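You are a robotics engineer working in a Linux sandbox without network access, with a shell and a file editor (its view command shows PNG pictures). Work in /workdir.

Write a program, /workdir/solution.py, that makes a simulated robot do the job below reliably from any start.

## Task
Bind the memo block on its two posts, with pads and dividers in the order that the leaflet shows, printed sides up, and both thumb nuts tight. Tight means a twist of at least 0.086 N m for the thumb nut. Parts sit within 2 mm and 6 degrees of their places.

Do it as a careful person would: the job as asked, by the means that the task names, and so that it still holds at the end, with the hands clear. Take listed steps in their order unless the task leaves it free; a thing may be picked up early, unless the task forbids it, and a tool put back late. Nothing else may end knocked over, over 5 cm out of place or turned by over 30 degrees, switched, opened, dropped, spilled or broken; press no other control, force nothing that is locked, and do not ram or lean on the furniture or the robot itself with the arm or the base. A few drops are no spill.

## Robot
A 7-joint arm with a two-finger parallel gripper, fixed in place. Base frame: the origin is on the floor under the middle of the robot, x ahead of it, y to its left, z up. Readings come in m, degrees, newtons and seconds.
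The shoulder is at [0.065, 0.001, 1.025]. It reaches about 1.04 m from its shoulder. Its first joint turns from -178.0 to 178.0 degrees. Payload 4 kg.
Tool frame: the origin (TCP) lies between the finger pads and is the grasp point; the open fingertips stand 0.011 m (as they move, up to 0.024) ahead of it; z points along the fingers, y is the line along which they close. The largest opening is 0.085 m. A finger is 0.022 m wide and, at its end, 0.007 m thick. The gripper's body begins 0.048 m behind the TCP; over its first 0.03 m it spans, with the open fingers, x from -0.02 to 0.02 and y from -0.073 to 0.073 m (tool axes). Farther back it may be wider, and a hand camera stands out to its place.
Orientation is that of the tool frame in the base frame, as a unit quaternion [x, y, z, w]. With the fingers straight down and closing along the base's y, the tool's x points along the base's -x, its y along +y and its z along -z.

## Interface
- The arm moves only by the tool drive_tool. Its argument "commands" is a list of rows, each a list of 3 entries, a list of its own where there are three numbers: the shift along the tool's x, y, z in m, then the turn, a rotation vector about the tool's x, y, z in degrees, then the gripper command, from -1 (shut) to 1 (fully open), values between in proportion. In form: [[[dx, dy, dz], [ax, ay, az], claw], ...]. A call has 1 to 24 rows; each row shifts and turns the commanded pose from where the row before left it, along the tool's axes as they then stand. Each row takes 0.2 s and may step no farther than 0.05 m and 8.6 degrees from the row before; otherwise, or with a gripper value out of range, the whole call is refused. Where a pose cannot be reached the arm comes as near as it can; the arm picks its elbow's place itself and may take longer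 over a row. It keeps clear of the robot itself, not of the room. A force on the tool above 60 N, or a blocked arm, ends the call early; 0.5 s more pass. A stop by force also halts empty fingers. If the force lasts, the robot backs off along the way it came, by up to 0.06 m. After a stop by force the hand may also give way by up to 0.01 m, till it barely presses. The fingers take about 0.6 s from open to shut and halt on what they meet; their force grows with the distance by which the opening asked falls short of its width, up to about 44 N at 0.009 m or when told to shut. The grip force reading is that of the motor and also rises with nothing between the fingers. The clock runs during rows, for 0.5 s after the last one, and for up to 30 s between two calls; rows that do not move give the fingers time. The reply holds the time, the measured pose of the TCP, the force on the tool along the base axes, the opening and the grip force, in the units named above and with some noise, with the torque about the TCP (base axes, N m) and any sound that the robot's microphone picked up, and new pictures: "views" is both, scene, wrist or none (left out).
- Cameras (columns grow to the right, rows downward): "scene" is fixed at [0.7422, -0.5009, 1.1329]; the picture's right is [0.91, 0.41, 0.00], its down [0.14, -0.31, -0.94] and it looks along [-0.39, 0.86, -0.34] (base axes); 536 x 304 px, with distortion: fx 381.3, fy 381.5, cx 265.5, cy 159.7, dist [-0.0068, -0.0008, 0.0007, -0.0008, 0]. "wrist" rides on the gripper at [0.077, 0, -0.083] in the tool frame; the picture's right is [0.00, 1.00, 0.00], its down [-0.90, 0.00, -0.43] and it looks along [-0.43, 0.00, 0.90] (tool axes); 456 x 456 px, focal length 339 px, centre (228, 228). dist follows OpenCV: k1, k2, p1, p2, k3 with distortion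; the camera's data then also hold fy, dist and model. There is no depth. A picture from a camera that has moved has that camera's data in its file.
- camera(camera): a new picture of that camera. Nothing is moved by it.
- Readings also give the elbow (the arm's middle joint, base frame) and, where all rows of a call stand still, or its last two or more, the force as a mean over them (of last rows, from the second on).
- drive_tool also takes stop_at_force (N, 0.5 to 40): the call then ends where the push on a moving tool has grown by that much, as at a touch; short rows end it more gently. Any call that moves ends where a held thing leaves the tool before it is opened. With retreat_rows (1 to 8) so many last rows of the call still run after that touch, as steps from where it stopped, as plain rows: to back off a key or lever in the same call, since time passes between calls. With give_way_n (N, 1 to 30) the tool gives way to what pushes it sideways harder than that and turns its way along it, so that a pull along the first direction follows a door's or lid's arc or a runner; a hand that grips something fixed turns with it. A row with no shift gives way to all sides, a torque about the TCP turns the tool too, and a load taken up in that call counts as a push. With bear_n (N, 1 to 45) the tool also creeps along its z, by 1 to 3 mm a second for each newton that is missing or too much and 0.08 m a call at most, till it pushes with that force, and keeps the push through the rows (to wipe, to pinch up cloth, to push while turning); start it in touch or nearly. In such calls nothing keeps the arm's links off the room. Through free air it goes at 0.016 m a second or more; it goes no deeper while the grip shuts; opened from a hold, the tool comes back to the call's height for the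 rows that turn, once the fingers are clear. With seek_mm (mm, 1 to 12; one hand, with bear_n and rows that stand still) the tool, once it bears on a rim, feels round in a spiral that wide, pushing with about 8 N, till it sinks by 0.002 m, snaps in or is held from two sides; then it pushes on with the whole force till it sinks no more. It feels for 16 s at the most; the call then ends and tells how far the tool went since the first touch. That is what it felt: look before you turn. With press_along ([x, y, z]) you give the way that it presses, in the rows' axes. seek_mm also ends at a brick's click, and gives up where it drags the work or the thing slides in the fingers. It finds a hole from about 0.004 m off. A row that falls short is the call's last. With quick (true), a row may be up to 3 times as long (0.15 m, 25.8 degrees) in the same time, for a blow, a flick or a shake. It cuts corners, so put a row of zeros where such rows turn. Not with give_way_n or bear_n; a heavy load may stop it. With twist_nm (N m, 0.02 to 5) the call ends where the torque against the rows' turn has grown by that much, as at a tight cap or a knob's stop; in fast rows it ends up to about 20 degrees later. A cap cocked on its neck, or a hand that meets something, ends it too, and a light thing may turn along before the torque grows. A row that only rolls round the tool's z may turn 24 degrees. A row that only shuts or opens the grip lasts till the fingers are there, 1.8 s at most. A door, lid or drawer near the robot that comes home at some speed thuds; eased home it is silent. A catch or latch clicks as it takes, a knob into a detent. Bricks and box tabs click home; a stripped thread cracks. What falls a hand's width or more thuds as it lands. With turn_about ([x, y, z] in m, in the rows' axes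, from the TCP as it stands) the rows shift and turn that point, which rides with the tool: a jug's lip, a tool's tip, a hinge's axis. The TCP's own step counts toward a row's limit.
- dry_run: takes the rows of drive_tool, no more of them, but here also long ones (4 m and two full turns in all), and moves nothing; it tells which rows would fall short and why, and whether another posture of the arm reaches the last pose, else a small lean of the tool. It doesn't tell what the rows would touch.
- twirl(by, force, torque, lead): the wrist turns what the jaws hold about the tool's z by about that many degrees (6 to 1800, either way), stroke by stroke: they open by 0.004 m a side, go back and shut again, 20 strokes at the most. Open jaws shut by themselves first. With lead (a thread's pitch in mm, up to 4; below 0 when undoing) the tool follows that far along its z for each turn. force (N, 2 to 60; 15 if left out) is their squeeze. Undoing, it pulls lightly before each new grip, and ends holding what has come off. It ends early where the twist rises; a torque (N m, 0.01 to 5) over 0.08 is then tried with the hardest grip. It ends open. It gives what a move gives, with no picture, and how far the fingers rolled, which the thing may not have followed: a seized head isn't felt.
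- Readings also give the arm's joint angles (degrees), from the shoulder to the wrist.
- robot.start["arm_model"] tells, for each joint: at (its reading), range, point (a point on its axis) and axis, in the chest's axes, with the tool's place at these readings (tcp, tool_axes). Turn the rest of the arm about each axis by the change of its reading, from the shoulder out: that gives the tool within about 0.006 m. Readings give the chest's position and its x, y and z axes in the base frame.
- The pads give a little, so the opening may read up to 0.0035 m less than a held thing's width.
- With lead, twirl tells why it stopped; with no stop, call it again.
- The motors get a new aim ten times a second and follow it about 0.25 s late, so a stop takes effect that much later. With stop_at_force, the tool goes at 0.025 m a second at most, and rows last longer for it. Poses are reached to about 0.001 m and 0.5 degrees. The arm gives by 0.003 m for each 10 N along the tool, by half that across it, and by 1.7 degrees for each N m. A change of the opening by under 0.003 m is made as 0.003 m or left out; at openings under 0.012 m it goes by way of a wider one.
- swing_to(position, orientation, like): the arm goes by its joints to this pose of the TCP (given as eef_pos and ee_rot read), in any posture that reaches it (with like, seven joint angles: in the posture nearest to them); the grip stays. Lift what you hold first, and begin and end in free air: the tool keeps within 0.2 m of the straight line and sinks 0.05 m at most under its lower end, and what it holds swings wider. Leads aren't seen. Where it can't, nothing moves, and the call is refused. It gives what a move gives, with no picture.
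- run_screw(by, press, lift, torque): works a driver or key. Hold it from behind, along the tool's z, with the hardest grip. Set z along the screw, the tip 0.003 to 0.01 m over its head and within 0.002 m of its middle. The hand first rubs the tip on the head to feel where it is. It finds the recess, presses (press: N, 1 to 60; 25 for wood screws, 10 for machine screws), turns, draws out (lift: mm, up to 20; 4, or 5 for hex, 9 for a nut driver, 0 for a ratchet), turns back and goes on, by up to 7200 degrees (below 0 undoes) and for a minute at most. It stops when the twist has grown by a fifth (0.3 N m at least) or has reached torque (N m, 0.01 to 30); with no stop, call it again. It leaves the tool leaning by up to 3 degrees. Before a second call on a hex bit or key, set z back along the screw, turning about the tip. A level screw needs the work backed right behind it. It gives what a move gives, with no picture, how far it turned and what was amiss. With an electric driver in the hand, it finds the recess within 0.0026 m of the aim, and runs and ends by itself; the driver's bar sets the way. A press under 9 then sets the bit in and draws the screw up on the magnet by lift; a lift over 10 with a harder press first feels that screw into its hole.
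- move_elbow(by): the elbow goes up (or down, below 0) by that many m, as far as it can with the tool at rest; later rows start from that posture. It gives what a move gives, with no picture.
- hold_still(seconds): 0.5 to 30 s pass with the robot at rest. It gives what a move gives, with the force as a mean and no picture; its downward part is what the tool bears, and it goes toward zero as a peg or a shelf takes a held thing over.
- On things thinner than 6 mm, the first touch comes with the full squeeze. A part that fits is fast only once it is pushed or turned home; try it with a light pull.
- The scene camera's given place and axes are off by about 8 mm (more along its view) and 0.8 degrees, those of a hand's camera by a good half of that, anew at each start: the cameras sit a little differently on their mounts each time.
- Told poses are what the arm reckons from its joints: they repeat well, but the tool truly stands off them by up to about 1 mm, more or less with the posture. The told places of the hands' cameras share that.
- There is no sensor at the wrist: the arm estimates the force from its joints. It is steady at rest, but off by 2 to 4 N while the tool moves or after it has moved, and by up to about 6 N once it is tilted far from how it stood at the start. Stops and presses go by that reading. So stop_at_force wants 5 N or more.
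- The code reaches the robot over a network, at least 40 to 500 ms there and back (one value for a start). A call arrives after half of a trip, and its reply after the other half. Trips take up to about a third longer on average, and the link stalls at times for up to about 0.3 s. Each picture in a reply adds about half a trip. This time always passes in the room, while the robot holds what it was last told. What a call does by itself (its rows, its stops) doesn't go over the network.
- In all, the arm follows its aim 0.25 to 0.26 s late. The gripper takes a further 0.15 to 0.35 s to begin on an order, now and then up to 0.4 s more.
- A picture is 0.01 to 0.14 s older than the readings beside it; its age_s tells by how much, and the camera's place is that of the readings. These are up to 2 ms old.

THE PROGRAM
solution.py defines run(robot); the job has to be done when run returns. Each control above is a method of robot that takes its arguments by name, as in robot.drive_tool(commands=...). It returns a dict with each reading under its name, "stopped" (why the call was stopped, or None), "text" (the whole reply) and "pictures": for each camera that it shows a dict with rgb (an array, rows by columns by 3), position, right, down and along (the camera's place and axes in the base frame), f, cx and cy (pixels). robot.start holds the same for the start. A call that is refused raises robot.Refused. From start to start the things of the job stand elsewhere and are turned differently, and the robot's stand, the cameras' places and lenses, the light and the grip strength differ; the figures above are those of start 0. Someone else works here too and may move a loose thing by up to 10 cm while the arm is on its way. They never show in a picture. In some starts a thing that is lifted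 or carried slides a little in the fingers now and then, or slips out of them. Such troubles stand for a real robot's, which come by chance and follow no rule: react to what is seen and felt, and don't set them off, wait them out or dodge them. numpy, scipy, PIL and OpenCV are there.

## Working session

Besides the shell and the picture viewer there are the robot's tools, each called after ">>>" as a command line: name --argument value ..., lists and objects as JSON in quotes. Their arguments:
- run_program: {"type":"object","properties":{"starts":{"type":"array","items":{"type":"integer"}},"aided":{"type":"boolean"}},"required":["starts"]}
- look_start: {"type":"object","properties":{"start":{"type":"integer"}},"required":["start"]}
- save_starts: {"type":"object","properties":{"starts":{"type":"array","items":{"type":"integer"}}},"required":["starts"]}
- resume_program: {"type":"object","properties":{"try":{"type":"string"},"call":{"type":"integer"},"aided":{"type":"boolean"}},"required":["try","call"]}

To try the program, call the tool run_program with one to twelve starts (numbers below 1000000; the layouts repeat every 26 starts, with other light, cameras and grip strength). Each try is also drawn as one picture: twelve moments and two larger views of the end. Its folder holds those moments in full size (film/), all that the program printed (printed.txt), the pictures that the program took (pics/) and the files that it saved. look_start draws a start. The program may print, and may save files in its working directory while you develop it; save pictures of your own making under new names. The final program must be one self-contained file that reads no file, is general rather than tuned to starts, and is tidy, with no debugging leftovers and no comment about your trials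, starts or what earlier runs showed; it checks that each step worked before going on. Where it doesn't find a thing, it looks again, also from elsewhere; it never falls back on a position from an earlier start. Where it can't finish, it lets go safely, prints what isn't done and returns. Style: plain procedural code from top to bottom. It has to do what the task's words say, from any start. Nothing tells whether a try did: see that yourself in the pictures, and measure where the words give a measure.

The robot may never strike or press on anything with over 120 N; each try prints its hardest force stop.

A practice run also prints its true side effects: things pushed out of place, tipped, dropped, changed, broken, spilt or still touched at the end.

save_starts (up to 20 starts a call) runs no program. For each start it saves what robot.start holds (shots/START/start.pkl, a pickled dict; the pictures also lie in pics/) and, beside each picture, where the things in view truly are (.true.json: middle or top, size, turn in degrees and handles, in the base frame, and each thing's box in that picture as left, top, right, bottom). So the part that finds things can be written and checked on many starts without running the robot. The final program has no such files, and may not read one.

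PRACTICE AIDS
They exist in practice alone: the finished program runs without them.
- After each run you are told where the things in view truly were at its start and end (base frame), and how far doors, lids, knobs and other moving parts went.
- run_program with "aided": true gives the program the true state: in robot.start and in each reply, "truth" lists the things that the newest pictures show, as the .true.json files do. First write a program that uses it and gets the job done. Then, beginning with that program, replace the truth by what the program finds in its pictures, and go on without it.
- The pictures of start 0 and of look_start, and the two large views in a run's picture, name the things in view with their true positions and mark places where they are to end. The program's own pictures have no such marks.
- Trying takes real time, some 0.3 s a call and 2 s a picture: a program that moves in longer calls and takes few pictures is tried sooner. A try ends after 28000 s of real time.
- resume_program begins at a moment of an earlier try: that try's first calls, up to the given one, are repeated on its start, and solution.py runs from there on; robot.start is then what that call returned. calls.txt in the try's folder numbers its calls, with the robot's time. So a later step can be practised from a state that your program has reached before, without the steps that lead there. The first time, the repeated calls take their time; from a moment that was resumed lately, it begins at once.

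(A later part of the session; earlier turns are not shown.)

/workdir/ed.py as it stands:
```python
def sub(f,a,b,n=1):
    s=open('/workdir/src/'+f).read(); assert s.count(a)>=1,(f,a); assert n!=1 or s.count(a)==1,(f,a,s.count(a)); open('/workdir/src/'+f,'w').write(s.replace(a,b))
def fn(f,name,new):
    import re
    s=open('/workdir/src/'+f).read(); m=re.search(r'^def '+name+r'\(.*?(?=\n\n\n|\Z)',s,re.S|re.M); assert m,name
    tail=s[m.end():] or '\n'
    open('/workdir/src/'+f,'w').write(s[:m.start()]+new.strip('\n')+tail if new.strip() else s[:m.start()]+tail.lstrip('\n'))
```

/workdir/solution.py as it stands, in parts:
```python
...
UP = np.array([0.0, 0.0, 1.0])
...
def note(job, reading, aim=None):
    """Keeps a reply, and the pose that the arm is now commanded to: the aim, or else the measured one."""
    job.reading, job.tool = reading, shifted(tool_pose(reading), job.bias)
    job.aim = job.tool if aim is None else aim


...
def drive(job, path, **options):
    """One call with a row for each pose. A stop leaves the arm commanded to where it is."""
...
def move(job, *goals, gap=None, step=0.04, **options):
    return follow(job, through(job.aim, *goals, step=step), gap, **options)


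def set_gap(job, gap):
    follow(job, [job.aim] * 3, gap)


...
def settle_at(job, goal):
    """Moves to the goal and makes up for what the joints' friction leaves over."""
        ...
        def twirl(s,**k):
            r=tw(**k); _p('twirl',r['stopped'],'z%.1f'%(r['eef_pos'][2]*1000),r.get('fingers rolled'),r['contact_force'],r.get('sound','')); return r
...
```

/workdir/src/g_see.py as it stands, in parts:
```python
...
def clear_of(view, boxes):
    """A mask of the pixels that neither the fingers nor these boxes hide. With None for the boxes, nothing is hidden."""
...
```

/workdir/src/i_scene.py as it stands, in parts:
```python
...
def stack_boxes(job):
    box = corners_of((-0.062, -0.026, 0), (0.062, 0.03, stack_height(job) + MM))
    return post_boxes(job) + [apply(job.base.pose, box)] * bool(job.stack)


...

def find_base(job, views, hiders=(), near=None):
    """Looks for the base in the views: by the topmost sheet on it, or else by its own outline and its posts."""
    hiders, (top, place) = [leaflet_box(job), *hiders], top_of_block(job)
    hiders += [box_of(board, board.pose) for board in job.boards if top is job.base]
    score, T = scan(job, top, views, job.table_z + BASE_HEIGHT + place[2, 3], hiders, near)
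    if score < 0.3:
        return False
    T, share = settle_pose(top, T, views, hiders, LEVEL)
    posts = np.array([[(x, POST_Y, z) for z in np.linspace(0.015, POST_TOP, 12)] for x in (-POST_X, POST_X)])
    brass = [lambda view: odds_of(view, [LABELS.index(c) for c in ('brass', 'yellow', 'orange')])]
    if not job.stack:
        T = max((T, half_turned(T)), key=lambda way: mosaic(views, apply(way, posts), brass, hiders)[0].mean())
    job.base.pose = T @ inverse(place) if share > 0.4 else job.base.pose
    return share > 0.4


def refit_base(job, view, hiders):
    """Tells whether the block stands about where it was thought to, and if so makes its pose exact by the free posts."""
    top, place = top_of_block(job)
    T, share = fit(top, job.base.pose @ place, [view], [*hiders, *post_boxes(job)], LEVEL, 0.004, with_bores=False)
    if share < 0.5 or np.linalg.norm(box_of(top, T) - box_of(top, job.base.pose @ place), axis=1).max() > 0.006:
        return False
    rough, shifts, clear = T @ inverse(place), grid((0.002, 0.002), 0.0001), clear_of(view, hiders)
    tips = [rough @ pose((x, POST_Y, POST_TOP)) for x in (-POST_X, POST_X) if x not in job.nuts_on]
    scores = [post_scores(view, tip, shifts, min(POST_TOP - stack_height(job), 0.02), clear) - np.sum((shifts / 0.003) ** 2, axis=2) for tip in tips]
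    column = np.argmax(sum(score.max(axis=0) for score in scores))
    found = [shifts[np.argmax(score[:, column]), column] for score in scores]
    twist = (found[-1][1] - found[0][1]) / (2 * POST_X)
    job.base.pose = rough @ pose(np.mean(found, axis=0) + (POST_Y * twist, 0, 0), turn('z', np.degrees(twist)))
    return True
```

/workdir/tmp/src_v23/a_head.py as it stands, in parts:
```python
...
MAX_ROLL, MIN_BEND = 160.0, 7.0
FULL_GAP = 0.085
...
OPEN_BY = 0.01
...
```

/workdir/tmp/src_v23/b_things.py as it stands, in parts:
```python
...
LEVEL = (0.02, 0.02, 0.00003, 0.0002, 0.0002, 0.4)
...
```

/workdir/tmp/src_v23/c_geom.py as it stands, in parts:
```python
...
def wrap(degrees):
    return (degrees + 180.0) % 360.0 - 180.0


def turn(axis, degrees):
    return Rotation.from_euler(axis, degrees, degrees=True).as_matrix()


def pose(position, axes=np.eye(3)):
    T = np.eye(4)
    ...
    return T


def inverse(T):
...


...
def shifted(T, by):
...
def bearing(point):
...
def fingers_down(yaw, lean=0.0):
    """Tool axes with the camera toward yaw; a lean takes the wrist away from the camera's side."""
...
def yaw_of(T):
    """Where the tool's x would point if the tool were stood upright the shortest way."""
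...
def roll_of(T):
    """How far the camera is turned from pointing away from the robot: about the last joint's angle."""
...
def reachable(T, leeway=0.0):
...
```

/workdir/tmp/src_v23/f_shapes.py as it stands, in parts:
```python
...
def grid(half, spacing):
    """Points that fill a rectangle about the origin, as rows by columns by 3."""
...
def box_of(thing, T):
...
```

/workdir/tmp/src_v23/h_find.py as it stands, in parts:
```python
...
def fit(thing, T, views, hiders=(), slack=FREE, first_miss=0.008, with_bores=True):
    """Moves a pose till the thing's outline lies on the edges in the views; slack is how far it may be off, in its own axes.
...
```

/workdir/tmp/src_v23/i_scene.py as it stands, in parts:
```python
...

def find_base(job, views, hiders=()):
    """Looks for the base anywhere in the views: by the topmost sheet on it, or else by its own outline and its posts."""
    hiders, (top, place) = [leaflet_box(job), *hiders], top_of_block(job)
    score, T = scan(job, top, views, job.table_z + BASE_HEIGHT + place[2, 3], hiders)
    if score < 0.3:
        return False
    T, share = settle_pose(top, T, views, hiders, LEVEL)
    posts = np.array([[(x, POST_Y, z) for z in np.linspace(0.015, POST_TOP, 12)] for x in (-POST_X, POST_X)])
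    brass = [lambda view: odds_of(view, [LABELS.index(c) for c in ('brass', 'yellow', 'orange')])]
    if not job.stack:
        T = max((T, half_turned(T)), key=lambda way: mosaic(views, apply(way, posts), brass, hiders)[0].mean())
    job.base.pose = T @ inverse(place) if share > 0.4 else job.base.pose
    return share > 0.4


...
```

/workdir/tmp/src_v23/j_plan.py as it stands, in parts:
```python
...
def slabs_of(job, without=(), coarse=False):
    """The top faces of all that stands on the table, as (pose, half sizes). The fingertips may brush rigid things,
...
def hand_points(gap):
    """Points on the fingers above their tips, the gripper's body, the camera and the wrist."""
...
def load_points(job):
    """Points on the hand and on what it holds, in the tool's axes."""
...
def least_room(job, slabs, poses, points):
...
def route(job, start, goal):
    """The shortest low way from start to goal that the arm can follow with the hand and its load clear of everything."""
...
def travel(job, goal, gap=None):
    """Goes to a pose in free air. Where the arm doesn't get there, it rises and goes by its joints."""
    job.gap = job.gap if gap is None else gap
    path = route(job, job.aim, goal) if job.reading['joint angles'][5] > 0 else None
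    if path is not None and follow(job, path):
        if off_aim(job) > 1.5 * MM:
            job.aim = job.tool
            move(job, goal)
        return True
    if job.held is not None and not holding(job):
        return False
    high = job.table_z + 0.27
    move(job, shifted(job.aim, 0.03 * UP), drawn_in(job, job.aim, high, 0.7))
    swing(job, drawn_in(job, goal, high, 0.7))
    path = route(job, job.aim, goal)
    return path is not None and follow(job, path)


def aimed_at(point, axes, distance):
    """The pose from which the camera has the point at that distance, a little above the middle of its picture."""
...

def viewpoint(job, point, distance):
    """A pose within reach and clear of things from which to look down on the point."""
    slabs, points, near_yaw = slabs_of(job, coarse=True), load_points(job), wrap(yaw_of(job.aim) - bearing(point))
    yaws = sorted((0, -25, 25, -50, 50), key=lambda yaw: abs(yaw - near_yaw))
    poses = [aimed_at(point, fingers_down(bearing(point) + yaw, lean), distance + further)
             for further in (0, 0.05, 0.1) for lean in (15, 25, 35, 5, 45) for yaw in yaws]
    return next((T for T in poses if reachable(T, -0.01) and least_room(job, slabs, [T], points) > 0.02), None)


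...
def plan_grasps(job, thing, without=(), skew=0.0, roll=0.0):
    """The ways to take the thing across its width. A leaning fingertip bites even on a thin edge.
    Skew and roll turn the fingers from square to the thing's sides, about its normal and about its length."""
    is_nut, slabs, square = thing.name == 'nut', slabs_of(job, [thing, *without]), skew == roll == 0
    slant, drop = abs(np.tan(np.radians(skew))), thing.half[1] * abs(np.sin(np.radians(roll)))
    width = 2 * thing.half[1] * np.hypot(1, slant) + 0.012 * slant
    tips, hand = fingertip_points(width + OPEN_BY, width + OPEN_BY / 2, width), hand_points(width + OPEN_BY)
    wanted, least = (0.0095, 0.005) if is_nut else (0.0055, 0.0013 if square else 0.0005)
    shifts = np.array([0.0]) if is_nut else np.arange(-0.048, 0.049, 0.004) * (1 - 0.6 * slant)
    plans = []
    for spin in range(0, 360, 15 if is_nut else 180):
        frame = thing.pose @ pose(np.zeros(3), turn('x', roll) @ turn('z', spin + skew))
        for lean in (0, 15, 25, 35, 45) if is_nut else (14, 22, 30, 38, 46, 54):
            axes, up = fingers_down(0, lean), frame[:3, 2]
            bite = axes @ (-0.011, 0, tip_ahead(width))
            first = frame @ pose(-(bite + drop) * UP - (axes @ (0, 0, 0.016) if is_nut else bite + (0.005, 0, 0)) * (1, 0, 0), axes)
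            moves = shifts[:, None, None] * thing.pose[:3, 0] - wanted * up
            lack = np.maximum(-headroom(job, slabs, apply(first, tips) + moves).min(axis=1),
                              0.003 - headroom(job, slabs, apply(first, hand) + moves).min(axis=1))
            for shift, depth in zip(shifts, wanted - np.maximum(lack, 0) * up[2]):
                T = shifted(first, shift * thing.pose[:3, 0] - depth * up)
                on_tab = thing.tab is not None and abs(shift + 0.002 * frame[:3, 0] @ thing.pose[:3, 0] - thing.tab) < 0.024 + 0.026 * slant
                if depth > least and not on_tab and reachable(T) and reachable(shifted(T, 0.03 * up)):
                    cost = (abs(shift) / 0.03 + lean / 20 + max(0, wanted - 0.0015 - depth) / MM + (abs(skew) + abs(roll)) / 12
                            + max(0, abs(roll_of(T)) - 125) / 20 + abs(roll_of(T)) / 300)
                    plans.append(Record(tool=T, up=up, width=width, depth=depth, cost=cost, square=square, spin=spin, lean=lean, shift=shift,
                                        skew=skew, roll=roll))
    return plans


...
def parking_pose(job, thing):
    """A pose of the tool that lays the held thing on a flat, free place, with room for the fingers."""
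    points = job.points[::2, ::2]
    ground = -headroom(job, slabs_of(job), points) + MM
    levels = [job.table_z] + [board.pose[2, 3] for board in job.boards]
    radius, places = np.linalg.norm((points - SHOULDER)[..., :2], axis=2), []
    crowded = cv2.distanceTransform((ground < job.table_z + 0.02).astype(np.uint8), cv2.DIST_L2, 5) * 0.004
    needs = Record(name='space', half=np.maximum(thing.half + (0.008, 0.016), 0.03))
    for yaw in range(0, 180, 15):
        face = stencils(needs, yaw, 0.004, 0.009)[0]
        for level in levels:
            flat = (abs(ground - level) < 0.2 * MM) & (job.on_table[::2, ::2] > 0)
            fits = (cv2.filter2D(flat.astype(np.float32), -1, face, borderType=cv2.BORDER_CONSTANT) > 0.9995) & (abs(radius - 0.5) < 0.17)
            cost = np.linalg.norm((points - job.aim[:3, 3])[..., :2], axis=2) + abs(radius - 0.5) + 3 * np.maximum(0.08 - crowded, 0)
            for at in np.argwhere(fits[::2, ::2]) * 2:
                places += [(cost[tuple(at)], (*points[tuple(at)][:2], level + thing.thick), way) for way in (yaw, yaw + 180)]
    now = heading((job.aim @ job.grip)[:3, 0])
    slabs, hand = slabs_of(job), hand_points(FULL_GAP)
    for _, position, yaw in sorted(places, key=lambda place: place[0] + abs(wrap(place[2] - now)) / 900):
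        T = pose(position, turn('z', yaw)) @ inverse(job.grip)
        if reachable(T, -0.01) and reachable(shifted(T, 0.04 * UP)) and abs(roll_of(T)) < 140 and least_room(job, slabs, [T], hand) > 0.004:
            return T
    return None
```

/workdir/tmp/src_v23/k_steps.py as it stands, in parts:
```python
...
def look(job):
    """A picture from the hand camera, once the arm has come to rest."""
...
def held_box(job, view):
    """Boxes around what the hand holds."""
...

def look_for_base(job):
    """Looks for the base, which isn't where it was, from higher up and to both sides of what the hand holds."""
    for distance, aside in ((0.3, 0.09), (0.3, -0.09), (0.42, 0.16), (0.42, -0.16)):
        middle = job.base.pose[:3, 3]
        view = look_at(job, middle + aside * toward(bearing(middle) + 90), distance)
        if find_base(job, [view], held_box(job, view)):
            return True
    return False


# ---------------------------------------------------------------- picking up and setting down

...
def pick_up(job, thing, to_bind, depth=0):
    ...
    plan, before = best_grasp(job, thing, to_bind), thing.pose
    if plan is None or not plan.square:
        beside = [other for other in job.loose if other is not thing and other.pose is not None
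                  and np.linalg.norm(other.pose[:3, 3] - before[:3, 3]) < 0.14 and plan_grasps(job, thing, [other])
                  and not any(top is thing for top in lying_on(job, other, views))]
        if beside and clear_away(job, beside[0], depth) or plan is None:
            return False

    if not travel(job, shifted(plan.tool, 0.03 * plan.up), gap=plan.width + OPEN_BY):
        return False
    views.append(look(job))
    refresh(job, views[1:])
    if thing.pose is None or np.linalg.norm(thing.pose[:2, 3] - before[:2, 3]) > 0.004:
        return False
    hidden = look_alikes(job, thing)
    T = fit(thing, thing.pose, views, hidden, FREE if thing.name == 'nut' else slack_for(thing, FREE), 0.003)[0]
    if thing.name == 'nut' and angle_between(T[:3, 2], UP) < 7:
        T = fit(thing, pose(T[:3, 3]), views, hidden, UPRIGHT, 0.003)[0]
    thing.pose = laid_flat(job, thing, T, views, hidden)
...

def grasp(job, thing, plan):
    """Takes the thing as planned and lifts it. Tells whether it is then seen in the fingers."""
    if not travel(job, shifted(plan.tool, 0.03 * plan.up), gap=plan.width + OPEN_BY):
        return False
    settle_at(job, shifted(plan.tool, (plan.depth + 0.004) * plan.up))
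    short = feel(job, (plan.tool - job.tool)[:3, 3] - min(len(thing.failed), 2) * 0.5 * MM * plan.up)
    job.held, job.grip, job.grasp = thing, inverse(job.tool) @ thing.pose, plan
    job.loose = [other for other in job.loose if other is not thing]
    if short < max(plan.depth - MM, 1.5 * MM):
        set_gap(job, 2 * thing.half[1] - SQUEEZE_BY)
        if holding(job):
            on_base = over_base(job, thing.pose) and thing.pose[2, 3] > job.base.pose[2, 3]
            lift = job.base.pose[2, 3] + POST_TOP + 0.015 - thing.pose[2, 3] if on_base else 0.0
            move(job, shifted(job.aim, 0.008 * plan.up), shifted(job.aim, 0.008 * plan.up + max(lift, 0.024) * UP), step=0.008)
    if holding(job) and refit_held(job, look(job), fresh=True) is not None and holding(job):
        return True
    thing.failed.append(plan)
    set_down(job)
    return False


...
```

```bash
cd /workdir; python3 - <<'P'
from ed import *
sub('i_scene.py','def find_base(job, views, hiders=(), near=None):','def find_base(job, views, hiders=()):')
sub('i_scene.py','place[2, 3], hiders, near)','place[2, 3], hiders)')
sub('i_scene.py','''    if share < 0.5 or np.linalg.norm(box_of(top, T) - box_of(top, job.base.pose @ place), axis=1).max() > 0.006:
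        return False
    rough, shifts, clear = T @ inverse(place), grid((0.002, 0.002), 0.0001), clear_of(view, hiders)
''','''    rough, shifts, clear = T @ inverse(place), grid((0.002, 0.002), 0.0001), clear_of(view, hiders)
    if share < 0.5:
        rough, share = fit(job.base, job.base.pose, [view], [*hiders, *stack_boxes(job)], LEVEL, 0.004)
    if share < 0.5 or np.linalg.norm(box_of(job.base, rough) - box_of(job.base, job.base.pose), axis=1).max() > 0.006:
        return False
''')
fn('k_steps.py','look_for_base','''
def look_for_base(job):
    """Looks for the base, which isn't where it was, from higher up and on both sides of what the hand holds."""
    for distance, aside in ((0.3, 0.11), (0.3, -0.11), (0.42, 0.18), (0.42, -0.18)):
        goal = viewpoint(job, job.base.pose[:3, 3], distance, aside)
        if goal is not None and travel(job, goal):
            view = look(job)
            if find_base(job, [view], held_box(job, view)):
                return True
    return False
''')
fn('j_plan.py','viewpoint','''
def viewpoint(job, point, distance, aside=0.0):
    """A pose within reach and clear of things from which to look down on the point, or that far to one side of it."""
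    slabs, points, near_yaw = slabs_of(job, coarse=True), load_points(job), wrap(yaw_of(job.aim) - bearing(point))
    yaws = sorted((0, -25, 25, -50, 50), key=lambda yaw: abs(yaw - near_yaw))
    poses = [aimed_at(point, fingers_down(bearing(point) + yaw, lean), distance + further) @ pose((0, aside, 0))
             for further in (0, 0.05, 0.1) for lean in (15, 25, 35, 5, 45) for yaw in yaws]
    return next((T for T in poses if reachable(T, -0.01) and least_room(job, slabs, [T], points) > 0.02), None)
''')
sub('j_plan.py',"""    path = route(job, job.aim, goal) if job.reading['joint angles'][5] > 0 else None
""","""    joints = job.reading['joint angles']
    path = route(job, job.aim, goal) if joints[5] > 0 and abs(joints[2]) < 75 else None
""")
sub('j_plan.py','''"""Goes to a pose in free air. Where the arm doesn't get there, it rises and goes by its joints."""''','''"""Goes to a pose in free air. Where the arm doesn't get there, or stands awkwardly, it rises and goes by its joints."""''')
sub('j_plan.py',"if depth > least and not on_tab and reachable(T) and reachable(shifted(T, 0.03 * up)):","if depth > least and not on_tab and abs(roll_of(T)) < MAX_ROLL - 12 and reachable(T) and reachable(shifted(T, 0.03 * up)):")
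sub('j_plan.py','''    slabs, hand = slabs_of(job), hand_points(FULL_GAP)
''','''    slabs, hand = slabs_of(job), hand_points(FULL_GAP)
    unroll = Rotation.align_vectors([job.grip[:3, 2] * (1, 0, 1)], [job.grip[:3, 2]])[0].as_matrix()
    grip = pose(job.grip[:3, 3], unroll @ job.grip[:3, :3])
''')
sub('j_plan.py',"T = pose(position, turn('z', yaw)) @ inverse(job.grip)","T = pose(position, turn('z', yaw)) @ inverse(grip)")
sub('j_plan.py','"""A pose of the tool that lays the held thing on a flat, free place, with room for the fingers."""','"""A pose of the tool that lays the held thing on a flat, free place, with the fingertips level and room for them."""')
sub('k_steps.py','''    if not travel(job, shifted(plan.tool, 0.03 * plan.up), gap=plan.width + OPEN_BY):
        return False
    views.append(look(job))''','''    if not approach(job, thing, plan):
        return False
    views.append(look(job))''')
sub('k_steps.py','''def grasp(job, thing, plan):
    """Takes the thing as planned and lifts it. Tells whether it is then seen in the fingers."""
    if not travel(job, shifted(plan.tool, 0.03 * plan.up), gap=plan.width + OPEN_BY):
        return False
''','''def approach(job, thing, plan):
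    """Brings the open fingers to just above the grasp. One that the arm can't get to counts as failed."""
    there = travel(job, shifted(plan.tool, 0.03 * plan.up), gap=plan.width + OPEN_BY)
    thing.failed += [] if there else [plan]
    return there


def grasp(job, thing, plan):
    """Takes the thing as planned and lifts it. Tells whether it is then seen in the fingers."""
    if not approach(job, thing, plan):
        return False
''')
P
grep -n "nut" runs/023_start10[589]/log.txt runs/023_start1[12][29]/log.txt | grep -v "pick_up" | cut -c1-170 | head -30; grep -h -A1 "twirl\|screw_on ->.*(" runs/023_start1{05,08,09,12,29}/log.txt | grep "screw_on ->.*("; ls runs/023_start105; tail -5 runs/023_start105/calls.txt
```

```text
runs/023_start105/log.txt:227:  730 v99   best_grasp nut -> plan(spin30 lean0 shift0 depth9.5 cost0.0 roll-5 direct) (465.8 300.6 753.3 y2.0 t0.0) sh1.00
runs/023_start105/log.txt:228:  734 v100  best_grasp nut -> plan(spin45 lean0 shift0 depth9.5 cost0.0 roll7 direct) (465.8 300.7 753.3 y-1.4 t0.0) sh0.88
runs/023_start105/log.txt:245:  956 v105  best_grasp nut -> plan(spin15 lean0 shift0 depth8.0 cost0.0 roll7 direct) (591.0 92.8 753.3 y2.3 t0.0) sh1.00
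runs/023_start105/log.txt:246:  959 v106  best_grasp nut -> plan(spin0 lean0 shift0 depth9.5 cost4.0 roll-6 INDIRECT) (590.8 92.9 753.5 y-0.8 t11.7) sh0.81
runs/023_start105/log.txt:251:  972 v107  parking_pose nut -> (592.7 188.4 773.7 y3.4 t0.2) 
runs/023_start105/log.txt:256:  983 v109  best_grasp nut -> plan(spin15 lean0 shift0 depth9.5 cost0.0 roll-4 direct) (593.4 187.7 763.0 y-0.0 t0.0) sh1.00
runs/023_start105/log.txt:257:  987 v110  best_grasp nut -> plan(spin15 lean0 shift0 depth9.5 cost0.0 roll-4 direct) (593.4 188.2 759.3 y-0.0 t0.0) sh0.85
runs/023_start108/log.txt:261:  823 v111  best_grasp nut -> plan(spin45 lean0 shift0 depth9.5 cost0.0 roll3 direct) (351.7 275.0 752.6 y1.3 t0.0) sh1.00
runs/023_start108/log.txt:262:  828 v112  best_grasp nut -> plan(spin45 lean0 shift0 depth9.5 cost0.0 roll5 direct) (352.3 274.6 752.6 y3.6 t0.0) sh0.98
runs/023_start108/log.txt:279: 1050 v117  best_grasp nut -> plan(spin30 lean0 shift0 depth9.5 cost0.0 roll-5 direct) (466.2 319.0 752.6 y3.1 t0.0) sh1.00
runs/023_start108/log.txt:280: 1054 v118  best_grasp nut -> plan(spin30 lean0 shift0 depth9.5 cost0.0 roll-3 direct) (466.2 319.1 752.6 y5.1 t0.0) sh0.94
runs/023_start109/log.txt:286:  857 v115  best_grasp nut -> plan(spin45 lean0 shift0 depth9.5 cost0.0 roll2 direct) (497.8 334.6 753.1 y-5.3 t0.0) sh1.00
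runs/023_start109/log.txt:287:  861 v116  best_grasp nut -> plan(spin30 lean0 shift0 depth9.5 cost0.0 roll-0 direct) (497.8 334.6 753.1 y7.2 t0.0) sh0.85
runs/023_start109/log.txt:304: 1088 v121  best_grasp nut -> plan(spin15 lean0 shift0 depth9.5 cost0.0 roll-3 direct) (495.1 171.0 759.1 y3.4 t0.0) sh1.00
runs/023_start109/log.txt:305: 1091 v122  best_grasp nut -> plan(spin15 lean0 shift0 depth9.5 cost0.0 roll1 direct) (495.1 171.0 759.1 y7.5 t0.0) sh0.88
runs/023_start112/log.txt:264:  966 v111  best_grasp nut -> plan(spin345 lean0 shift0 depth9.5 cost0.2 roll-51 direct) (578.4 427.2 759.0 y3.7 t0.0) sh1.00
runs/023_start112/log.txt:265:  971 v112  best_grasp nut -> plan(spin0 lean0 shift0 depth9.5 cost0.2 roll-50 direct) (578.1 427.3 753.0 y-10.3 t0.0) sh0.77
runs/023_start112/log.txt:282: 1196 v117  best_grasp nut -> plan(spin0 lean35 shift0 depth9.5 cost5.8 roll-9 INDIRECT) (928.4 236.7 753.0 y8.2 t0.0) sh1.00
runs/023_start112/log.txt:283: 1199 v118  best_grasp nut -> plan(spin15 lean35 shift0 depth9.5 cost5.8 roll3 INDIRECT) (928.6 237.0 753.0 y2.9 t0.0) sh1.00
runs/023_start112/log.txt:288: 1216 v119  parking_pose nut -> (633.3 207.1 775.8 y-24.3 t35.1) 
runs/023_start112/log.txt:293: 1231 v121  best_grasp nut -> plan(spin15 lean0 shift0 depth9.5 cost0.0 roll-4 direct) (641.6 203.9 760.6 y0.0 t0.0) sh1.00
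runs/023_start112/log.txt:294: 1236 v122  best_grasp nut -> plan(spin30 lean0 shift0 depth9.5 cost0.0 roll5 direct) (641.9 203.8 759.0 y-6.0 t0.0) sh0.88
runs/023_start129/log.txt:231: 1006 v101  best_grasp nut -> plan(spin45 lean0 shift0 depth9.5 cost0.1 roll34 direct) (527.8 103.8 758.9 y1.4 t0.0) sh1.00
runs/023_start129/log.txt:232: 1012 v102  best_grasp nut -> plan(spin45 lean0 shift0 depth9.5 cost0.1 roll28 direct) (527.8 103.9 758.9 y-4.5 t0.0) sh0.94
runs/023_start129/log.txt:249: 1263 v107  best_grasp nut -> plan(spin15 lean25 shift0 depth9.5 cost5.3 roll7 INDIRECT) (876.2 259.0 752.9 y8.7 t0.0) sh1.00
runs/023_start129/log.txt:250: 1267 v108  best_grasp nut -> plan(spin30 lean25 shift0 depth9.5 cost5.3 roll1 INDIRECT) (876.4 259.0 752.9 y-11.2 t0.0) sh0.88
runs/023_start129/log.txt:255: 1288 v109  parking_pose nut -> (687.1 178.1 775.9 y12.6 t25.1) 
runs/023_start129/log.txt:260: 1302 v111  best_grasp nut -> plan(spin15 lean0 shift0 depth9.5 cost0.0 roll-5 direct) (693.7 180.9 758.9 y-4.3 t0.0) sh1.00
runs/023_start129/log.txt:261: 1307 v112  best_grasp nut -> plan(spin30 lean0 shift0 depth9.5 cost0.0 roll3 direct) (693.8 180.7 758.9 y-10.8 t0.0) sh0.98
  952 v104 screw_on -> True (5.708333333333333, 0.9166666666666666, array([-0.9 , -1.33]))
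 1204 v114 screw_on -> True (5.663888888888889, 0.9166666666666666, array([-1.36,  0.04]))
 1047 v116 screw_on -> True (5.763888888888889, 1.0, array([ 0.9 , -0.55]))
 1275 v122 screw_on -> True (5.736111111111111, 0.9791666666666666, array([-1.17, -0.27]))
 1084 v120 screw_on -> True (5.719444444444444, 0.9583333333333334, array([-0.7 , -0.34]))
 1316 v126 screw_on -> True (5.761111111111112, 1.0, array([ 0.78, -0.07]))
 1191 v116 screw_on -> True (5.708333333333333, 1.0, array([0.46, 0.23]))
 1455 v126 screw_on -> True (5.805555555555555, 1.0, array([ 0.21, -0.71]))
 1256 v106 screw_on -> True (5.75, 1.0, array([1.05, 0.17]))
 1552 v116 screw_on -> True (5.794444444444444, 0.9791666666666666, array([0.63, 0.64]))
calls.txt
film
film.png
log.txt
pics
printed.txt
snaps.pkl
solution.py
626 1197.5 s twirl
627 1199.1 s drive_tool
628 1203.4 s drive_tool
629 1204.2 s drive_tool
630 1207.5 s drive_tool
```

```bash
cd /workdir; grep -n "hover_over_posts -> \|twirl\|refit_base" runs/023_start105/log.txt | tail -12 | cut -c1-150; grep -n twirl runs/023_start105/calls.txt
cat src/[a-j]_*.py > solution.py; cat >> solution.py <<'P'

def run(robot):
    job = Record(robot=robot, gap=0.032, bias=np.zeros(3))
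    note(job, robot.start)
    for xy,yaw in POSTS:
        T = pose((*xy, 0.8262), fingers_down(yaw))
        move(job, shifted(T, 0.05*UP), gap=0.032); settle_at(job, T)
        for tq in (0.086, 0.10, 0.115):
            r = robot.twirl(by=60, force=15, torque=tq, lead=0.8); note(job, r)
            print(tq, r['stopped'], r['fingers rolled'], r['ft_torque'], [ (k,v) for k,v in r.items() if k in ('sound',)])
        job.gap=0.032
        move(job, shifted(T, 0.05*UP))
    print(r['text'])
P
```

```text
219:  705 v95    refit_base  -> True (452.9 470.0 766.3 y85.0 t0.0)
221:  707 v96   hover_over_posts -> (434.0 472.2 836.8 y85.0 t13.7) 
235:  748 v102   refit_base  -> True (452.9 469.8 766.3 y84.0 t0.0)
237:  750 v103  hover_over_posts -> (430.4 436.0 839.9 y49.7 t0.0) 
239:  778 v103  twirl None z828.4 910.0 [-0.8, -1.8, 0.7] 
240:  840 v103  twirl None z828.0 900.0 [-1.5, -0.8, 1.4] 
241:  910 v103  twirl the twist at the wrist rose to the torque asked for z827.4 245.0 [-2.7, -1.9, 2.7] 
264: 1002 v112   refit_base  -> True (452.3 468.9 766.3 y84.3 t0.0)
266: 1004 v113  hover_over_posts -> (437.0 506.7 839.6 y53.3 t0.0) 
268: 1026 v113  twirl None z825.7 900.0 [-2.7, -1.8, 2.2] 
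269: 1087 v113  twirl None z823.7 900.0 [-1.8, -2.0, 1.4] 
270: 1158 v113  twirl the twist at the wrist rose to the torque asked for z823.1 239.0 [-3.5, -3.1, 0.8] 
562:562 839.8 s twirl
563:563 910.1 s twirl
564:564 947.8 s twirl
624:624 1087.1 s twirl
625:625 1157.9 s twirl
626:626 1197.5 s twirl
```

```bash
cd /workdir; echo "POSTS=[((0.4305,0.4355),50),((0.4370,0.5067),53)]" >> solution.py
```

```text
(no output)
```

>>> resume_program --try "023_start105" --call 629

```text
start 105: the program ran to its end; ended at 1287 s after 20 calls; force stops 0; side effects: none; picture: runs/024_start105/film.png
truly, at the start (base frame, m): memo block base middle [0.453, 0.47, 0.773], turned 84.0 degrees; blue paper pad middle [0.334, 0.578, 0.755], turned -45.0 degrees; purple tab divider middle [0.695, 0.31, 0.754], turned -42.0 degrees; green paper pad middle [0.087, 0.645, 0.75], turned -57.0 degrees; teal tab divider middle [0.397, 0.64, 0.754], turned -45.0 degrees; yellow paper pad middle [0.566, 0.366, 0.742], turned -75.0 degrees; red tab divider middle [0.267, 0.51, 0.754], turned -45.0 degrees; orange paper pad middle [0.33, 0.779, 0.75], turned -11.0 degrees; white tab divider middle [0.807, 0.21, 0.754], turned -42.0 degrees; pink paper pad middle [0.221, 0.554, 0.757], turned 99.0 degrees; floral memo cover middle [0.792, 0.055, 0.749], turned 142.0 degrees; brass binding strip middle [0.688, 0.076, 0.754], turned -42.0 degrees; thumb nut middle [0.592, 0.094, 0.748], turned 3.0 degrees; thumb nut middle [0.466, 0.301, 0.746], turned 152.0 degrees; pad board middle [0.281, 0.631, 0.746], turned -45.0 degrees
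truly, at the end (base frame, m): memo block base middle [0.452, 0.47, 0.773], turned 85.0 degrees; blue paper pad middle [0.451, 0.47, 0.768], turned 85.0 degrees; purple tab divider middle [0.454, 0.47, 0.771], turned 85.0 degrees; green paper pad middle [0.45, 0.47, 0.774], turned 85.0 degrees; teal tab divider middle [0.454, 0.47, 0.777], turned 85.0 degrees; yellow paper pad middle [0.451, 0.47, 0.78], turned 86.0 degrees; red tab divider middle [0.454, 0.47, 0.783], turned 86.0 degrees; orange paper pad middle [0.45, 0.47, 0.786], turned 85.0 degrees; white tab divider middle [0.454, 0.47, 0.789], turned 85.0 degrees; pink paper pad middle [0.449, 0.47, 0.792], turned 85.0 degrees; floral memo cover middle [0.45, 0.47, 0.796], turned 85.0 degrees; brass binding strip middle [0.433, 0.472, 0.798], turned 86.0 degrees; thumb nut middle [0.436, 0.507, 0.806], turned 26.0 degrees; thumb nut middle [0.43, 0.435, 0.806], turned 137.0 degrees; pad board middle [0.281, 0.631, 0.746], turned -45.0 degrees; memo block leaflet middle [0.695, 0.581, 0.873], turned -48.0 degrees
0.086 the twist at the wrist rose to the torque asked for 1.0 [0.26, -0.47, 0.11] []
0.1 the twist at the wrist rose to the torque asked for 2.0 [0.12, -0.19, 0.28] []
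0.115 the twist at the wrist rose to the torque asked for 1.0 [0.29, -0.2, 0.06] []
0.086 the twist at the wrist rose to the torque asked for 2.0 [0.05, -0.36, 0.23] []
0.1 the twist at the wrist rose to the torque asked for 1.0 [0.17, -0.21, 0.08] []
0.115 the twist at the wrist rose to the torque asked for 0.0 [0.19, -0.54, 0.17] []
clock: 1285.7
eef_pos: [0.4361, 0.5075, 0.8261]
ee_rot: [0.914, 0.406, -0.002, 0.001]
contact_force: [-3.8, -2.1, 0.9]
mean force: [-3.66, -2.1, 1.01]
ft_torque: [0.19, -0.54, 0.17]
finger_gap: 0.0328
grip_force: 0.1
joint angles: [49.2, 55.8, -9.8, 58.7, 8.9, 66.3, -10.4]
elbow: [0.291, 0.259, 1.262]
chest position: [0.0001, 0.0, 1.0249]
chest axes: [[1.0, 0.0, 0.0], [0.0, 1.0, 0.0], [0.0, 0.0, 1.0]]
fingers rolled: 0.0
strokes: 2
stopped: the twist at the wrist rose to the torque asked for
```

```bash
cd /workdir; sed -i 's/for tq in (0.086, 0.10, 0.115):/for tq in ((0.13, 0.15, 0.17) if yaw==50 else (0.14,0.17,0.2,0.24,0.28,0.33,0.4)):/; s/    print(r\[.text.\])//' solution.py; tail -14 solution.py
```

```text
def run(robot):
    job = Record(robot=robot, gap=0.032, bias=np.zeros(3))
    note(job, robot.start)
    for xy,yaw in POSTS:
        T = pose((*xy, 0.8262), fingers_down(yaw))
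        move(job, shifted(T, 0.05*UP), gap=0.032); settle_at(job, T)
        for tq in ((0.13, 0.15, 0.17) if yaw==50 else (0.14,0.17,0.2,0.24,0.28,0.33,0.4)):
            r = robot.twirl(by=60, force=15, torque=tq, lead=0.8); note(job, r)
            print(tq, r['stopped'], r['fingers rolled'], r['ft_torque'], [ (k,v) for k,v in r.items() if k in ('sound',)])
        job.gap=0.032
        move(job, shifted(T, 0.05*UP))

POSTS=[((0.4305,0.4355),50),((0.4370,0.5067),53)]
```

>>> resume_program --try "023_start105" --call 629

```text
start 105: the program ran to its end; ended at 1334 s after 25 calls; force stops 0; side effects: none; picture: runs/025_start105/film.png
truly, at the start (base frame, m): memo block base middle [0.453, 0.47, 0.773], turned 84.0 degrees; blue paper pad middle [0.334, 0.578, 0.755], turned -45.0 degrees; purple tab divider middle [0.695, 0.31, 0.754], turned -42.0 degrees; green paper pad middle [0.087, 0.645, 0.75], turned -57.0 degrees; teal tab divider middle [0.397, 0.64, 0.754], turned -45.0 degrees; yellow paper pad middle [0.566, 0.366, 0.742], turned -75.0 degrees; red tab divider middle [0.267, 0.51, 0.754], turned -45.0 degrees; orange paper pad middle [0.33, 0.779, 0.75], turned -11.0 degrees; white tab divider middle [0.807, 0.21, 0.754], turned -42.0 degrees; pink paper pad middle [0.221, 0.554, 0.757], turned 99.0 degrees; floral memo cover middle [0.792, 0.055, 0.749], turned 142.0 degrees; brass binding strip middle [0.688, 0.076, 0.754], turned -42.0 degrees; thumb nut middle [0.592, 0.094, 0.748], turned 3.0 degrees; thumb nut middle [0.466, 0.301, 0.746], turned 152.0 degrees; pad board middle [0.281, 0.631, 0.746], turned -45.0 degrees
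truly, at the end (base frame, m): memo block base middle [0.451, 0.469, 0.773], turned 81.0 degrees; blue paper pad middle [0.45, 0.469, 0.768], turned 81.0 degrees; purple tab divider middle [0.454, 0.469, 0.771], turned 80.0 degrees; green paper pad middle [0.449, 0.47, 0.774], turned 81.0 degrees; teal tab divider middle [0.453, 0.469, 0.777], turned 80.0 degrees; yellow paper pad middle [0.45, 0.469, 0.78], turned 81.0 degrees; red tab divider middle [0.454, 0.469, 0.783], turned 81.0 degrees; orange paper pad middle [0.45, 0.47, 0.786], turned 80.0 degrees; white tab divider middle [0.453, 0.469, 0.789], turned 80.0 degrees; pink paper pad middle [0.449, 0.469, 0.792], turned 81.0 degrees; floral memo cover middle [0.449, 0.469, 0.796], turned 81.0 degrees; brass binding strip middle [0.433, 0.473, 0.798], turned 81.0 degrees; thumb nut middle [0.438, 0.508, 0.805], turned -15.0 degrees; thumb nut middle [0.427, 0.437, 0.806], turned 120.0 degrees; pad board middle [0.281, 0.631, 0.746], turned -45.0 degrees; memo block leaflet middle [0.695, 0.581, 0.873], turned -48.0 degrees
0.13 the twist at the wrist rose to the torque asked for 2.0 [0.19, -0.17, 0.04] []
0.15 the twist at the wrist rose to the torque asked for 2.0 [0.09, 0.12, 0.05] []
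0.17 the twist at the wrist rose to the torque asked for 1.0 [0.12, -0.36, 0.06] []
0.14 the twist at the wrist rose to the torque asked for 11.0 [0.07, -0.16, 0.14] []
0.17 the twist at the wrist rose to the torque asked for 0.0 [0.17, -0.5, 0.09] []
0.2 the twist at the wrist rose to the torque asked for 2.0 [0.06, -0.57, 0.11] []
0.24 the twist at the wrist rose to the torque asked for 2.0 [0.08, -0.3, 0.15] []
0.28 the twist at the wrist rose to the torque asked for 2.0 [-0.28, -0.19, 0.06] []
0.33 the twist at the wrist rose to the torque asked for 2.0 [-0.16, -0.29, 0.13] []
0.4 None 60.0 [0.13, -0.22, 0.08] []
```

```bash
cd /workdir; cp solution.py tmp/tight_test.py; printf 'def run(robot):\n    robot.hold_still(seconds=1)\n' > solution.py
```

```text
(no output)
```

>>> resume_program --try "023_start105" --call 629

```text
start 105: the program ran to its end; ended at 1206 s after 1 calls; force stops 0; side effects: none; picture: runs/026_start105/film.png
truly, at the start (base frame, m): memo block base middle [0.453, 0.47, 0.773], turned 84.0 degrees; blue paper pad middle [0.334, 0.578, 0.755], turned -45.0 degrees; purple tab divider middle [0.695, 0.31, 0.754], turned -42.0 degrees; green paper pad middle [0.087, 0.645, 0.75], turned -57.0 degrees; teal tab divider middle [0.397, 0.64, 0.754], turned -45.0 degrees; yellow paper pad middle [0.566, 0.366, 0.742], turned -75.0 degrees; red tab divider middle [0.267, 0.51, 0.754], turned -45.0 degrees; orange paper pad middle [0.33, 0.779, 0.75], turned -11.0 degrees; white tab divider middle [0.807, 0.21, 0.754], turned -42.0 degrees; pink paper pad middle [0.221, 0.554, 0.757], turned 99.0 degrees; floral memo cover middle [0.792, 0.055, 0.749], turned 142.0 degrees; brass binding strip middle [0.688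, 0.076, 0.754], turned -42.0 degrees; thumb nut middle [0.592, 0.094, 0.748], turned 3.0 degrees; thumb nut middle [0.466, 0.301, 0.746], turned 152.0 degrees; pad board middle [0.281, 0.631, 0.746], turned -45.0 degrees
truly, at the end (base frame, m): memo block base middle [0.452, 0.47, 0.773], turned 85.0 degrees; blue paper pad middle [0.451, 0.47, 0.768], turned 85.0 degrees; purple tab divider middle [0.454, 0.47, 0.771], turned 85.0 degrees; green paper pad middle [0.45, 0.47, 0.774], turned 85.0 degrees; teal tab divider middle [0.454, 0.47, 0.777], turned 85.0 degrees; yellow paper pad middle [0.45, 0.47, 0.78], turned 86.0 degrees; red tab divider middle [0.454, 0.47, 0.783], turned 86.0 degrees; orange paper pad middle [0.45, 0.47, 0.786], turned 85.0 degrees; white tab divider middle [0.454, 0.47, 0.789], turned 85.0 degrees; pink paper pad middle [0.449, 0.47, 0.792], turned 85.0 degrees; floral memo cover middle [0.45, 0.47, 0.796], turned 85.0 degrees; brass binding strip middle [0.433, 0.472, 0.798], turned 86.0 degrees; thumb nut middle [0.436, 0.507, 0.806], turned 34.0 degrees; thumb nut middle [0.43, 0.435, 0.806], turned 144.0 degrees; pad board middle [0.281, 0.631, 0.746], turned -45.0 degrees; memo block leaflet middle [0.695, 0.581, 0.873], turned -48.0 degrees
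```

```bash
cd /workdir; cat src/[a-j]_*.py > solution.py; cat >> solution.py <<'P'

def run(robot):
    job = Record(robot=robot, gap=0.032, bias=np.zeros(3))
    note(job, robot.start)
    for xy,yaw in [((0.4302,0.4353),50),((0.4364,0.5070),53)]:
        T = pose((*xy, 0.8262), fingers_down(yaw))
        move(job, shifted(T, 0.05*UP), gap=0.032); settle_at(job, T)
        set_gap(job, 0.0); drive(job,[job.aim]*3)
        a=0; out=[]
        for d in [-6]*16+[6]*12+[3]*14:
            a+=d
            drive(job,[job.aim@pose((0,0,0),turn('z',d))])
            tz=[job.reading['ft_torque'][2]]
            for _ in range(2): drive(job,[job.aim]); tz.append(job.reading['ft_torque'][2])
            out.append('%d(%.0f):%.3f'%(a,yaw-yaw_of(job.tool),np.mean(tz)))
        print(' '.join(out), tz)
        set_gap(job,0.032)
        move(job, shifted(job.aim, 0.05*UP))
P
```

```text
(no output)
```

>>> resume_program --try "023_start105" --call 629

```text
start 105: the program ran to its end; ended at 1447 s after 274 calls; force stops 0; side effects: none; picture: runs/027_start105/film.png
truly, at the start (base frame, m): memo block base middle [0.453, 0.47, 0.773], turned 84.0 degrees; blue paper pad middle [0.334, 0.578, 0.755], turned -45.0 degrees; purple tab divider middle [0.695, 0.31, 0.754], turned -42.0 degrees; green paper pad middle [0.087, 0.645, 0.75], turned -57.0 degrees; teal tab divider middle [0.397, 0.64, 0.754], turned -45.0 degrees; yellow paper pad middle [0.566, 0.366, 0.742], turned -75.0 degrees; red tab divider middle [0.267, 0.51, 0.754], turned -45.0 degrees; orange paper pad middle [0.33, 0.779, 0.75], turned -11.0 degrees; white tab divider middle [0.807, 0.21, 0.754], turned -42.0 degrees; pink paper pad middle [0.221, 0.554, 0.757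], turned 99.0 degrees; floral memo cover middle [0.792, 0.055, 0.749], turned 142.0 degrees; brass binding strip middle [0.688, 0.076, 0.754], turned -42.0 degrees; thumb nut middle [0.592, 0.094, 0.748], turned 3.0 degrees; thumb nut middle [0.466, 0.301, 0.746], turned 152.0 degrees; pad board middle [0.281, 0.631, 0.746], turned -45.0 degrees
truly, at the end (base frame, m): memo block base middle [0.452, 0.47, 0.773], turned 85.0 degrees; blue paper pad middle [0.451, 0.47, 0.768], turned 85.0 degrees; purple tab divider middle [0.455, 0.47, 0.771], turned 85.0 degrees; green paper pad middle [0.45, 0.47, 0.774], turned 85.0 degrees; teal tab divider middle [0.454, 0.47, 0.777], turned 85.0 degrees; yellow paper pad middle [0.451, 0.47, 0.78], turned 85.0 degrees; red tab divider middle [0.455, 0.47, 0.783], turned 85.0 degrees; orange paper pad middle [0.451, 0.47, 0.786], turned 85.0 degrees; white tab divider middle [0.455, 0.47, 0.789], turned 85.0 degrees; pink paper pad middle [0.45, 0.47, 0.792], turned 85.0 degrees; floral memo cover middle [0.45, 0.47, 0.796], turned 85.0 degrees; brass binding strip middle [0.433, 0.472, 0.798], turned 86.0 degrees; thumb nut middle [0.436, 0.507, 0.806], turned 18.0 degrees; thumb nut middle [0.43, 0.435, 0.806], turned 132.0 degrees; pad board middle [0.281, 0.631, 0.746], turned -45.0 degrees; memo block leaflet middle [0.695, 0.581, 0.873], turned -48.0 degrees
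-6(-6):0.133 -12(-12):0.140 -18(-18):0.250 -24(-24):0.140 -30(-30):0.130 -36(-36):0.257 -42(-42):0.063 -48(-48):0.313 -54(-54):0.047 -60(-60):0.120 -66(-66):0.247 -72(-72):0.197 -78(-78):0.153 -84(-84):0.217 -90(-90):0.073 -96(-96):0.037 -90(-90):0.183 -84(-84):0.000 -78(-78):0.033 -72(-72):0.010 -66(-66):-0.050 -60(-60):0.037 -54(-54):0.047 -48(-48):0.110 -42(-42):0.020 -36(-36):0.170 -30(-30):-0.050 -24(-24):0.083 -21(-21):-0.017 -18(-18):-0.060 -15(-15):0.117 -12(-12):0.080 -9(-9):0.150 -6(-6):0.233 -3(-3):0.063 0(-0):0.153 3(3):0.083 6(6):0.147 9(9):0.317 12(12):0.227 15(15):0.227 18(18):0.117 [0.24, 0.06, 0.05]
-6(-6):0.123 -12(-12):-0.047 -18(-18):-0.043 -24(-24):0.070 -30(-30):0.003 -36(-36):0.083 -42(-42):0.057 -48(-48):0.083 -54(-54):0.237 -60(-60):0.140 -66(-66):0.187 -72(-72):0.013 -78(-78):0.180 -84(-84):0.063 -90(-90):0.077 -96(-96):0.180 -90(-90):0.223 -84(-84):0.077 -78(-78):0.150 -72(-72):0.100 -66(-66):0.187 -60(-60):0.047 -54(-54):0.123 -48(-48):0.150 -42(-42):0.027 -36(-36):0.063 -30(-30):-0.010 -24(-24):-0.027 -21(-21):0.037 -18(-18):0.033 -15(-15):0.043 -12(-12):-0.033 -9(-9):0.010 -6(-6):0.063 -3(-3):0.003 0(0):0.073 3(3):0.187 6(6):0.150 9(9):0.087 12(12):0.113 15(15):0.170 18(18):0.163 [0.28, 0.12, 0.09]
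```

```bash
cd /workdir; cat src/[a-j]_*.py > solution.py; cat >> solution.py <<'P'

def run(robot):
    job = Record(robot=robot, gap=0.032, bias=np.zeros(3))
    note(job, robot.start)
    for xy,yaw in [((0.4302,0.4353),50),((0.4364,0.5070),53)]:
        T = pose((*xy, 0.8262), fingers_down(yaw))
        move(job, shifted(T, 0.05*UP), gap=0.032); settle_at(job, T)
        set_gap(job, 0.0); drive(job,[job.aim]*3)
        at=lambda a: T@pose((0,0,0),turn('z',a))
        for start,step in ((-120,4),(-60,3)):
          for X in (0.03,0.05,0.086,0.086,0.125):
            move(job, at(start-6), at(start)); drive(job,[job.aim]*3)
            drive(job,[at(start+step*k) for k in range(1,25)], twist_nm=X)
            print(start, X, '%.1f'%(yaw-yaw_of(job.tool)), bool(job.reading['stopped']), end=' | ')
          print()
        move(job, at(0))
        set_gap(job,0.032)
        move(job, shifted(job.aim, 0.05*UP))
P
```

```text
(no output)
```

>>> resume_program --try "023_start105" --call 629

```text
start 105: the program ran to its end; ended at 1341 s after 86 calls; force stops 0; side effects: none; picture: runs/028_start105/film.png
truly, at the start (base frame, m): memo block base middle [0.453, 0.47, 0.773], turned 84.0 degrees; blue paper pad middle [0.334, 0.578, 0.755], turned -45.0 degrees; purple tab divider middle [0.695, 0.31, 0.754], turned -42.0 degrees; green paper pad middle [0.087, 0.645, 0.75], turned -57.0 degrees; teal tab divider middle [0.397, 0.64, 0.754], turned -45.0 degrees; yellow paper pad middle [0.566, 0.366, 0.742], turned -75.0 degrees; red tab divider middle [0.267, 0.51, 0.754], turned -45.0 degrees; orange paper pad middle [0.33, 0.779, 0.75], turned -11.0 degrees; white tab divider middle [0.807, 0.21, 0.754], turned -42.0 degrees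; pink paper pad middle [0.221, 0.554, 0.757], turned 99.0 degrees; floral memo cover middle [0.792, 0.055, 0.749], turned 142.0 degrees; brass binding strip middle [0.688, 0.076, 0.754], turned -42.0 degrees; thumb nut middle [0.592, 0.094, 0.748], turned 3.0 degrees; thumb nut middle [0.466, 0.301, 0.746], turned 152.0 degrees; pad board middle [0.281, 0.631, 0.746], turned -45.0 degrees
truly, at the end (base frame, m): memo block base middle [0.452, 0.47, 0.773], turned 85.0 degrees; blue paper pad middle [0.451, 0.47, 0.768], turned 85.0 degrees; purple tab divider middle [0.454, 0.47, 0.771], turned 85.0 degrees; green paper pad middle [0.45, 0.47, 0.774], turned 85.0 degrees; teal tab divider middle [0.454, 0.47, 0.777], turned 85.0 degrees; yellow paper pad middle [0.451, 0.47, 0.78], turned 85.0 degrees; red tab divider middle [0.454, 0.47, 0.783], turned 85.0 degrees; orange paper pad middle [0.45, 0.47, 0.786], turned 85.0 degrees; white tab divider middle [0.454, 0.47, 0.789], turned 85.0 degrees; pink paper pad middle [0.449, 0.47, 0.792], turned 85.0 degrees; floral memo cover middle [0.45, 0.47, 0.796], turned 85.0 degrees; brass binding strip middle [0.433, 0.472, 0.798], turned 86.0 degrees; thumb nut middle [0.436, 0.507, 0.806], turned 35.0 degrees; thumb nut middle [0.43, 0.436, 0.806], turned 145.0 degrees; pad board middle [0.281, 0.631, 0.746], turned -45.0 degrees; memo block leaflet middle [0.695, 0.581, 0.873], turned -48.0 degrees
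-120 0.03 -111.7 True | -120 0.05 -41.6 True | -120 0.086 -112.2 True | -120 0.086 -108.2 True | -120 0.125 -113.9 True | 
-60 0.03 -59.2 True | -60 0.05 -55.6 True | -60 0.086 -45.6 True | -60 0.086 -53.6 True | -60 0.125 -12.9 True | 
-120 0.03 -119.4 True | -120 0.05 -110.0 True | -120 0.086 -23.9 False | -120 0.086 -78.3 True | -120 0.125 -115.2 True | 
-60 0.03 -50.1 True | -60 0.05 -35.5 True | -60 0.086 -56.3 True | -60 0.086 -56.5 True | -60 0.125 -46.3 True |
```

```bash
cd /workdir; cat src/[a-j]_*.py > solution.py; cat >> solution.py <<'P'

def run(robot):
    job = Record(robot=robot, gap=0.032, bias=np.zeros(3))
    note(job, robot.start)
    def ang(xy):
        t=robot.camera(camera='wrist')['truth']
        t=t if isinstance(t,list) else sum(t.values(),[])
        n=[x for x in t if 'nut' in str(x.get('name'))]
        n=min(n,key=lambda x:np.linalg.norm(np.array(x['middle'][:2])-xy))
        return [v for k,v in n.items() if 'turn' in k][0]
    for xy,yaw in [((0.4302,0.4353),50)]:
        T = pose((*xy, 0.8262), fingers_down(yaw))
        move(job, shifted(T, 0.05*UP), gap=0.032); settle_at(job, T)
        a0=ang(xy); print(a0)
        at=lambda a: T@pose((0,0,0),turn('z',a))
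        for X in (0.02,0.04,0.06,0.079,0.086,0.1,0.125,0.125,0.15,0.18,0.22):
            move(job, at(60)); set_gap(job, 0.0); drive(job,[job.aim]*2)
            move(job, at(-60)); set_gap(job,0.032); move(job,at(0)); b=ang(xy)
            r=robot.twirl(by=300, force=15, torque=X, lead=0.8); note(job,r); job.gap=0.032
            print(X, 'from %.0f'%wrap(a0-b), 'to %.0f'%wrap(a0-ang(xy)), r['fingers rolled'], r['strokes'], r['stopped'])
            move(job, T)
        move(job, shifted(job.aim, 0.05*UP))
P
```

```text
(no output)
```

>>> resume_program --try "023_start105" --call 629 --aided true

```text
start 105: the program crashed; ended at 1213 s after 8 calls; force stops 0; side effects: none; picture: runs/029_start105/film.png
truly, at the start (base frame, m): memo block base middle [0.453, 0.47, 0.773], turned 84.0 degrees; blue paper pad middle [0.334, 0.578, 0.755], turned -45.0 degrees; purple tab divider middle [0.695, 0.31, 0.754], turned -42.0 degrees; green paper pad middle [0.087, 0.645, 0.75], turned -57.0 degrees; teal tab divider middle [0.397, 0.64, 0.754], turned -45.0 degrees; yellow paper pad middle [0.566, 0.366, 0.742], turned -75.0 degrees; red tab divider middle [0.267, 0.51, 0.754], turned -45.0 degrees; orange paper pad middle [0.33, 0.779, 0.75], turned -11.0 degrees; white tab divider middle [0.807, 0.21, 0.754], turned -42.0 degrees; pink paper pad middle [0.221, 0.554, 0.757], turned 99.0 degrees; floral memo cover middle [0.792, 0.055, 0.749], turned 142.0 degrees; brass binding strip middle [0.688, 0.076, 0.754], turned -42.0 degrees; thumb nut middle [0.592, 0.094, 0.748], turned 3.0 degrees; thumb nut middle [0.466, 0.301, 0.746], turned 152.0 degrees; pad board middle [0.281, 0.631, 0.746], turned -45.0 degrees
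truly, at the end (base frame, m): memo block base middle [0.452, 0.47, 0.773], turned 85.0 degrees; blue paper pad middle [0.451, 0.47, 0.768], turned 85.0 degrees; purple tab divider middle [0.454, 0.47, 0.771], turned 85.0 degrees; green paper pad middle [0.45, 0.47, 0.774], turned 85.0 degrees; teal tab divider middle [0.454, 0.47, 0.777], turned 85.0 degrees; yellow paper pad middle [0.45, 0.47, 0.78], turned 86.0 degrees; red tab divider middle [0.454, 0.47, 0.783], turned 86.0 degrees; orange paper pad middle [0.45, 0.47, 0.786], turned 85.0 degrees; white tab divider middle [0.454, 0.47, 0.789], turned 85.0 degrees; pink paper pad middle [0.449, 0.47, 0.792], turned 85.0 degrees; floral memo cover middle [0.45, 0.47, 0.796], turned 85.0 degrees; brass binding strip middle [0.433, 0.472, 0.798], turned 86.0 degrees; thumb nut middle [0.436, 0.507, 0.806], turned 34.0 degrees; thumb nut middle [0.43, 0.435, 0.806], turned 144.0 degrees; pad board middle [0.281, 0.631, 0.746], turned -45.0 degrees; memo block leaflet middle [0.695, 0.581, 0.873], turned -48.0 degrees
Traceback (most recent call last):
  File "solution.py", line 1098, in run
    a0=ang(xy); print(a0)
  File "solution.py", line 1093, in ang
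    n=min(n,key=lambda x:np.linalg.norm(np.array(x['middle'][:2])-xy))
  File "solution.py", line 1093, in <lambda>
    n=min(n,key=lambda x:np.linalg.norm(np.array(x['middle'][:2])-xy))
                                                 ~^^^^^^^^^^
KeyError: 'middle'
```

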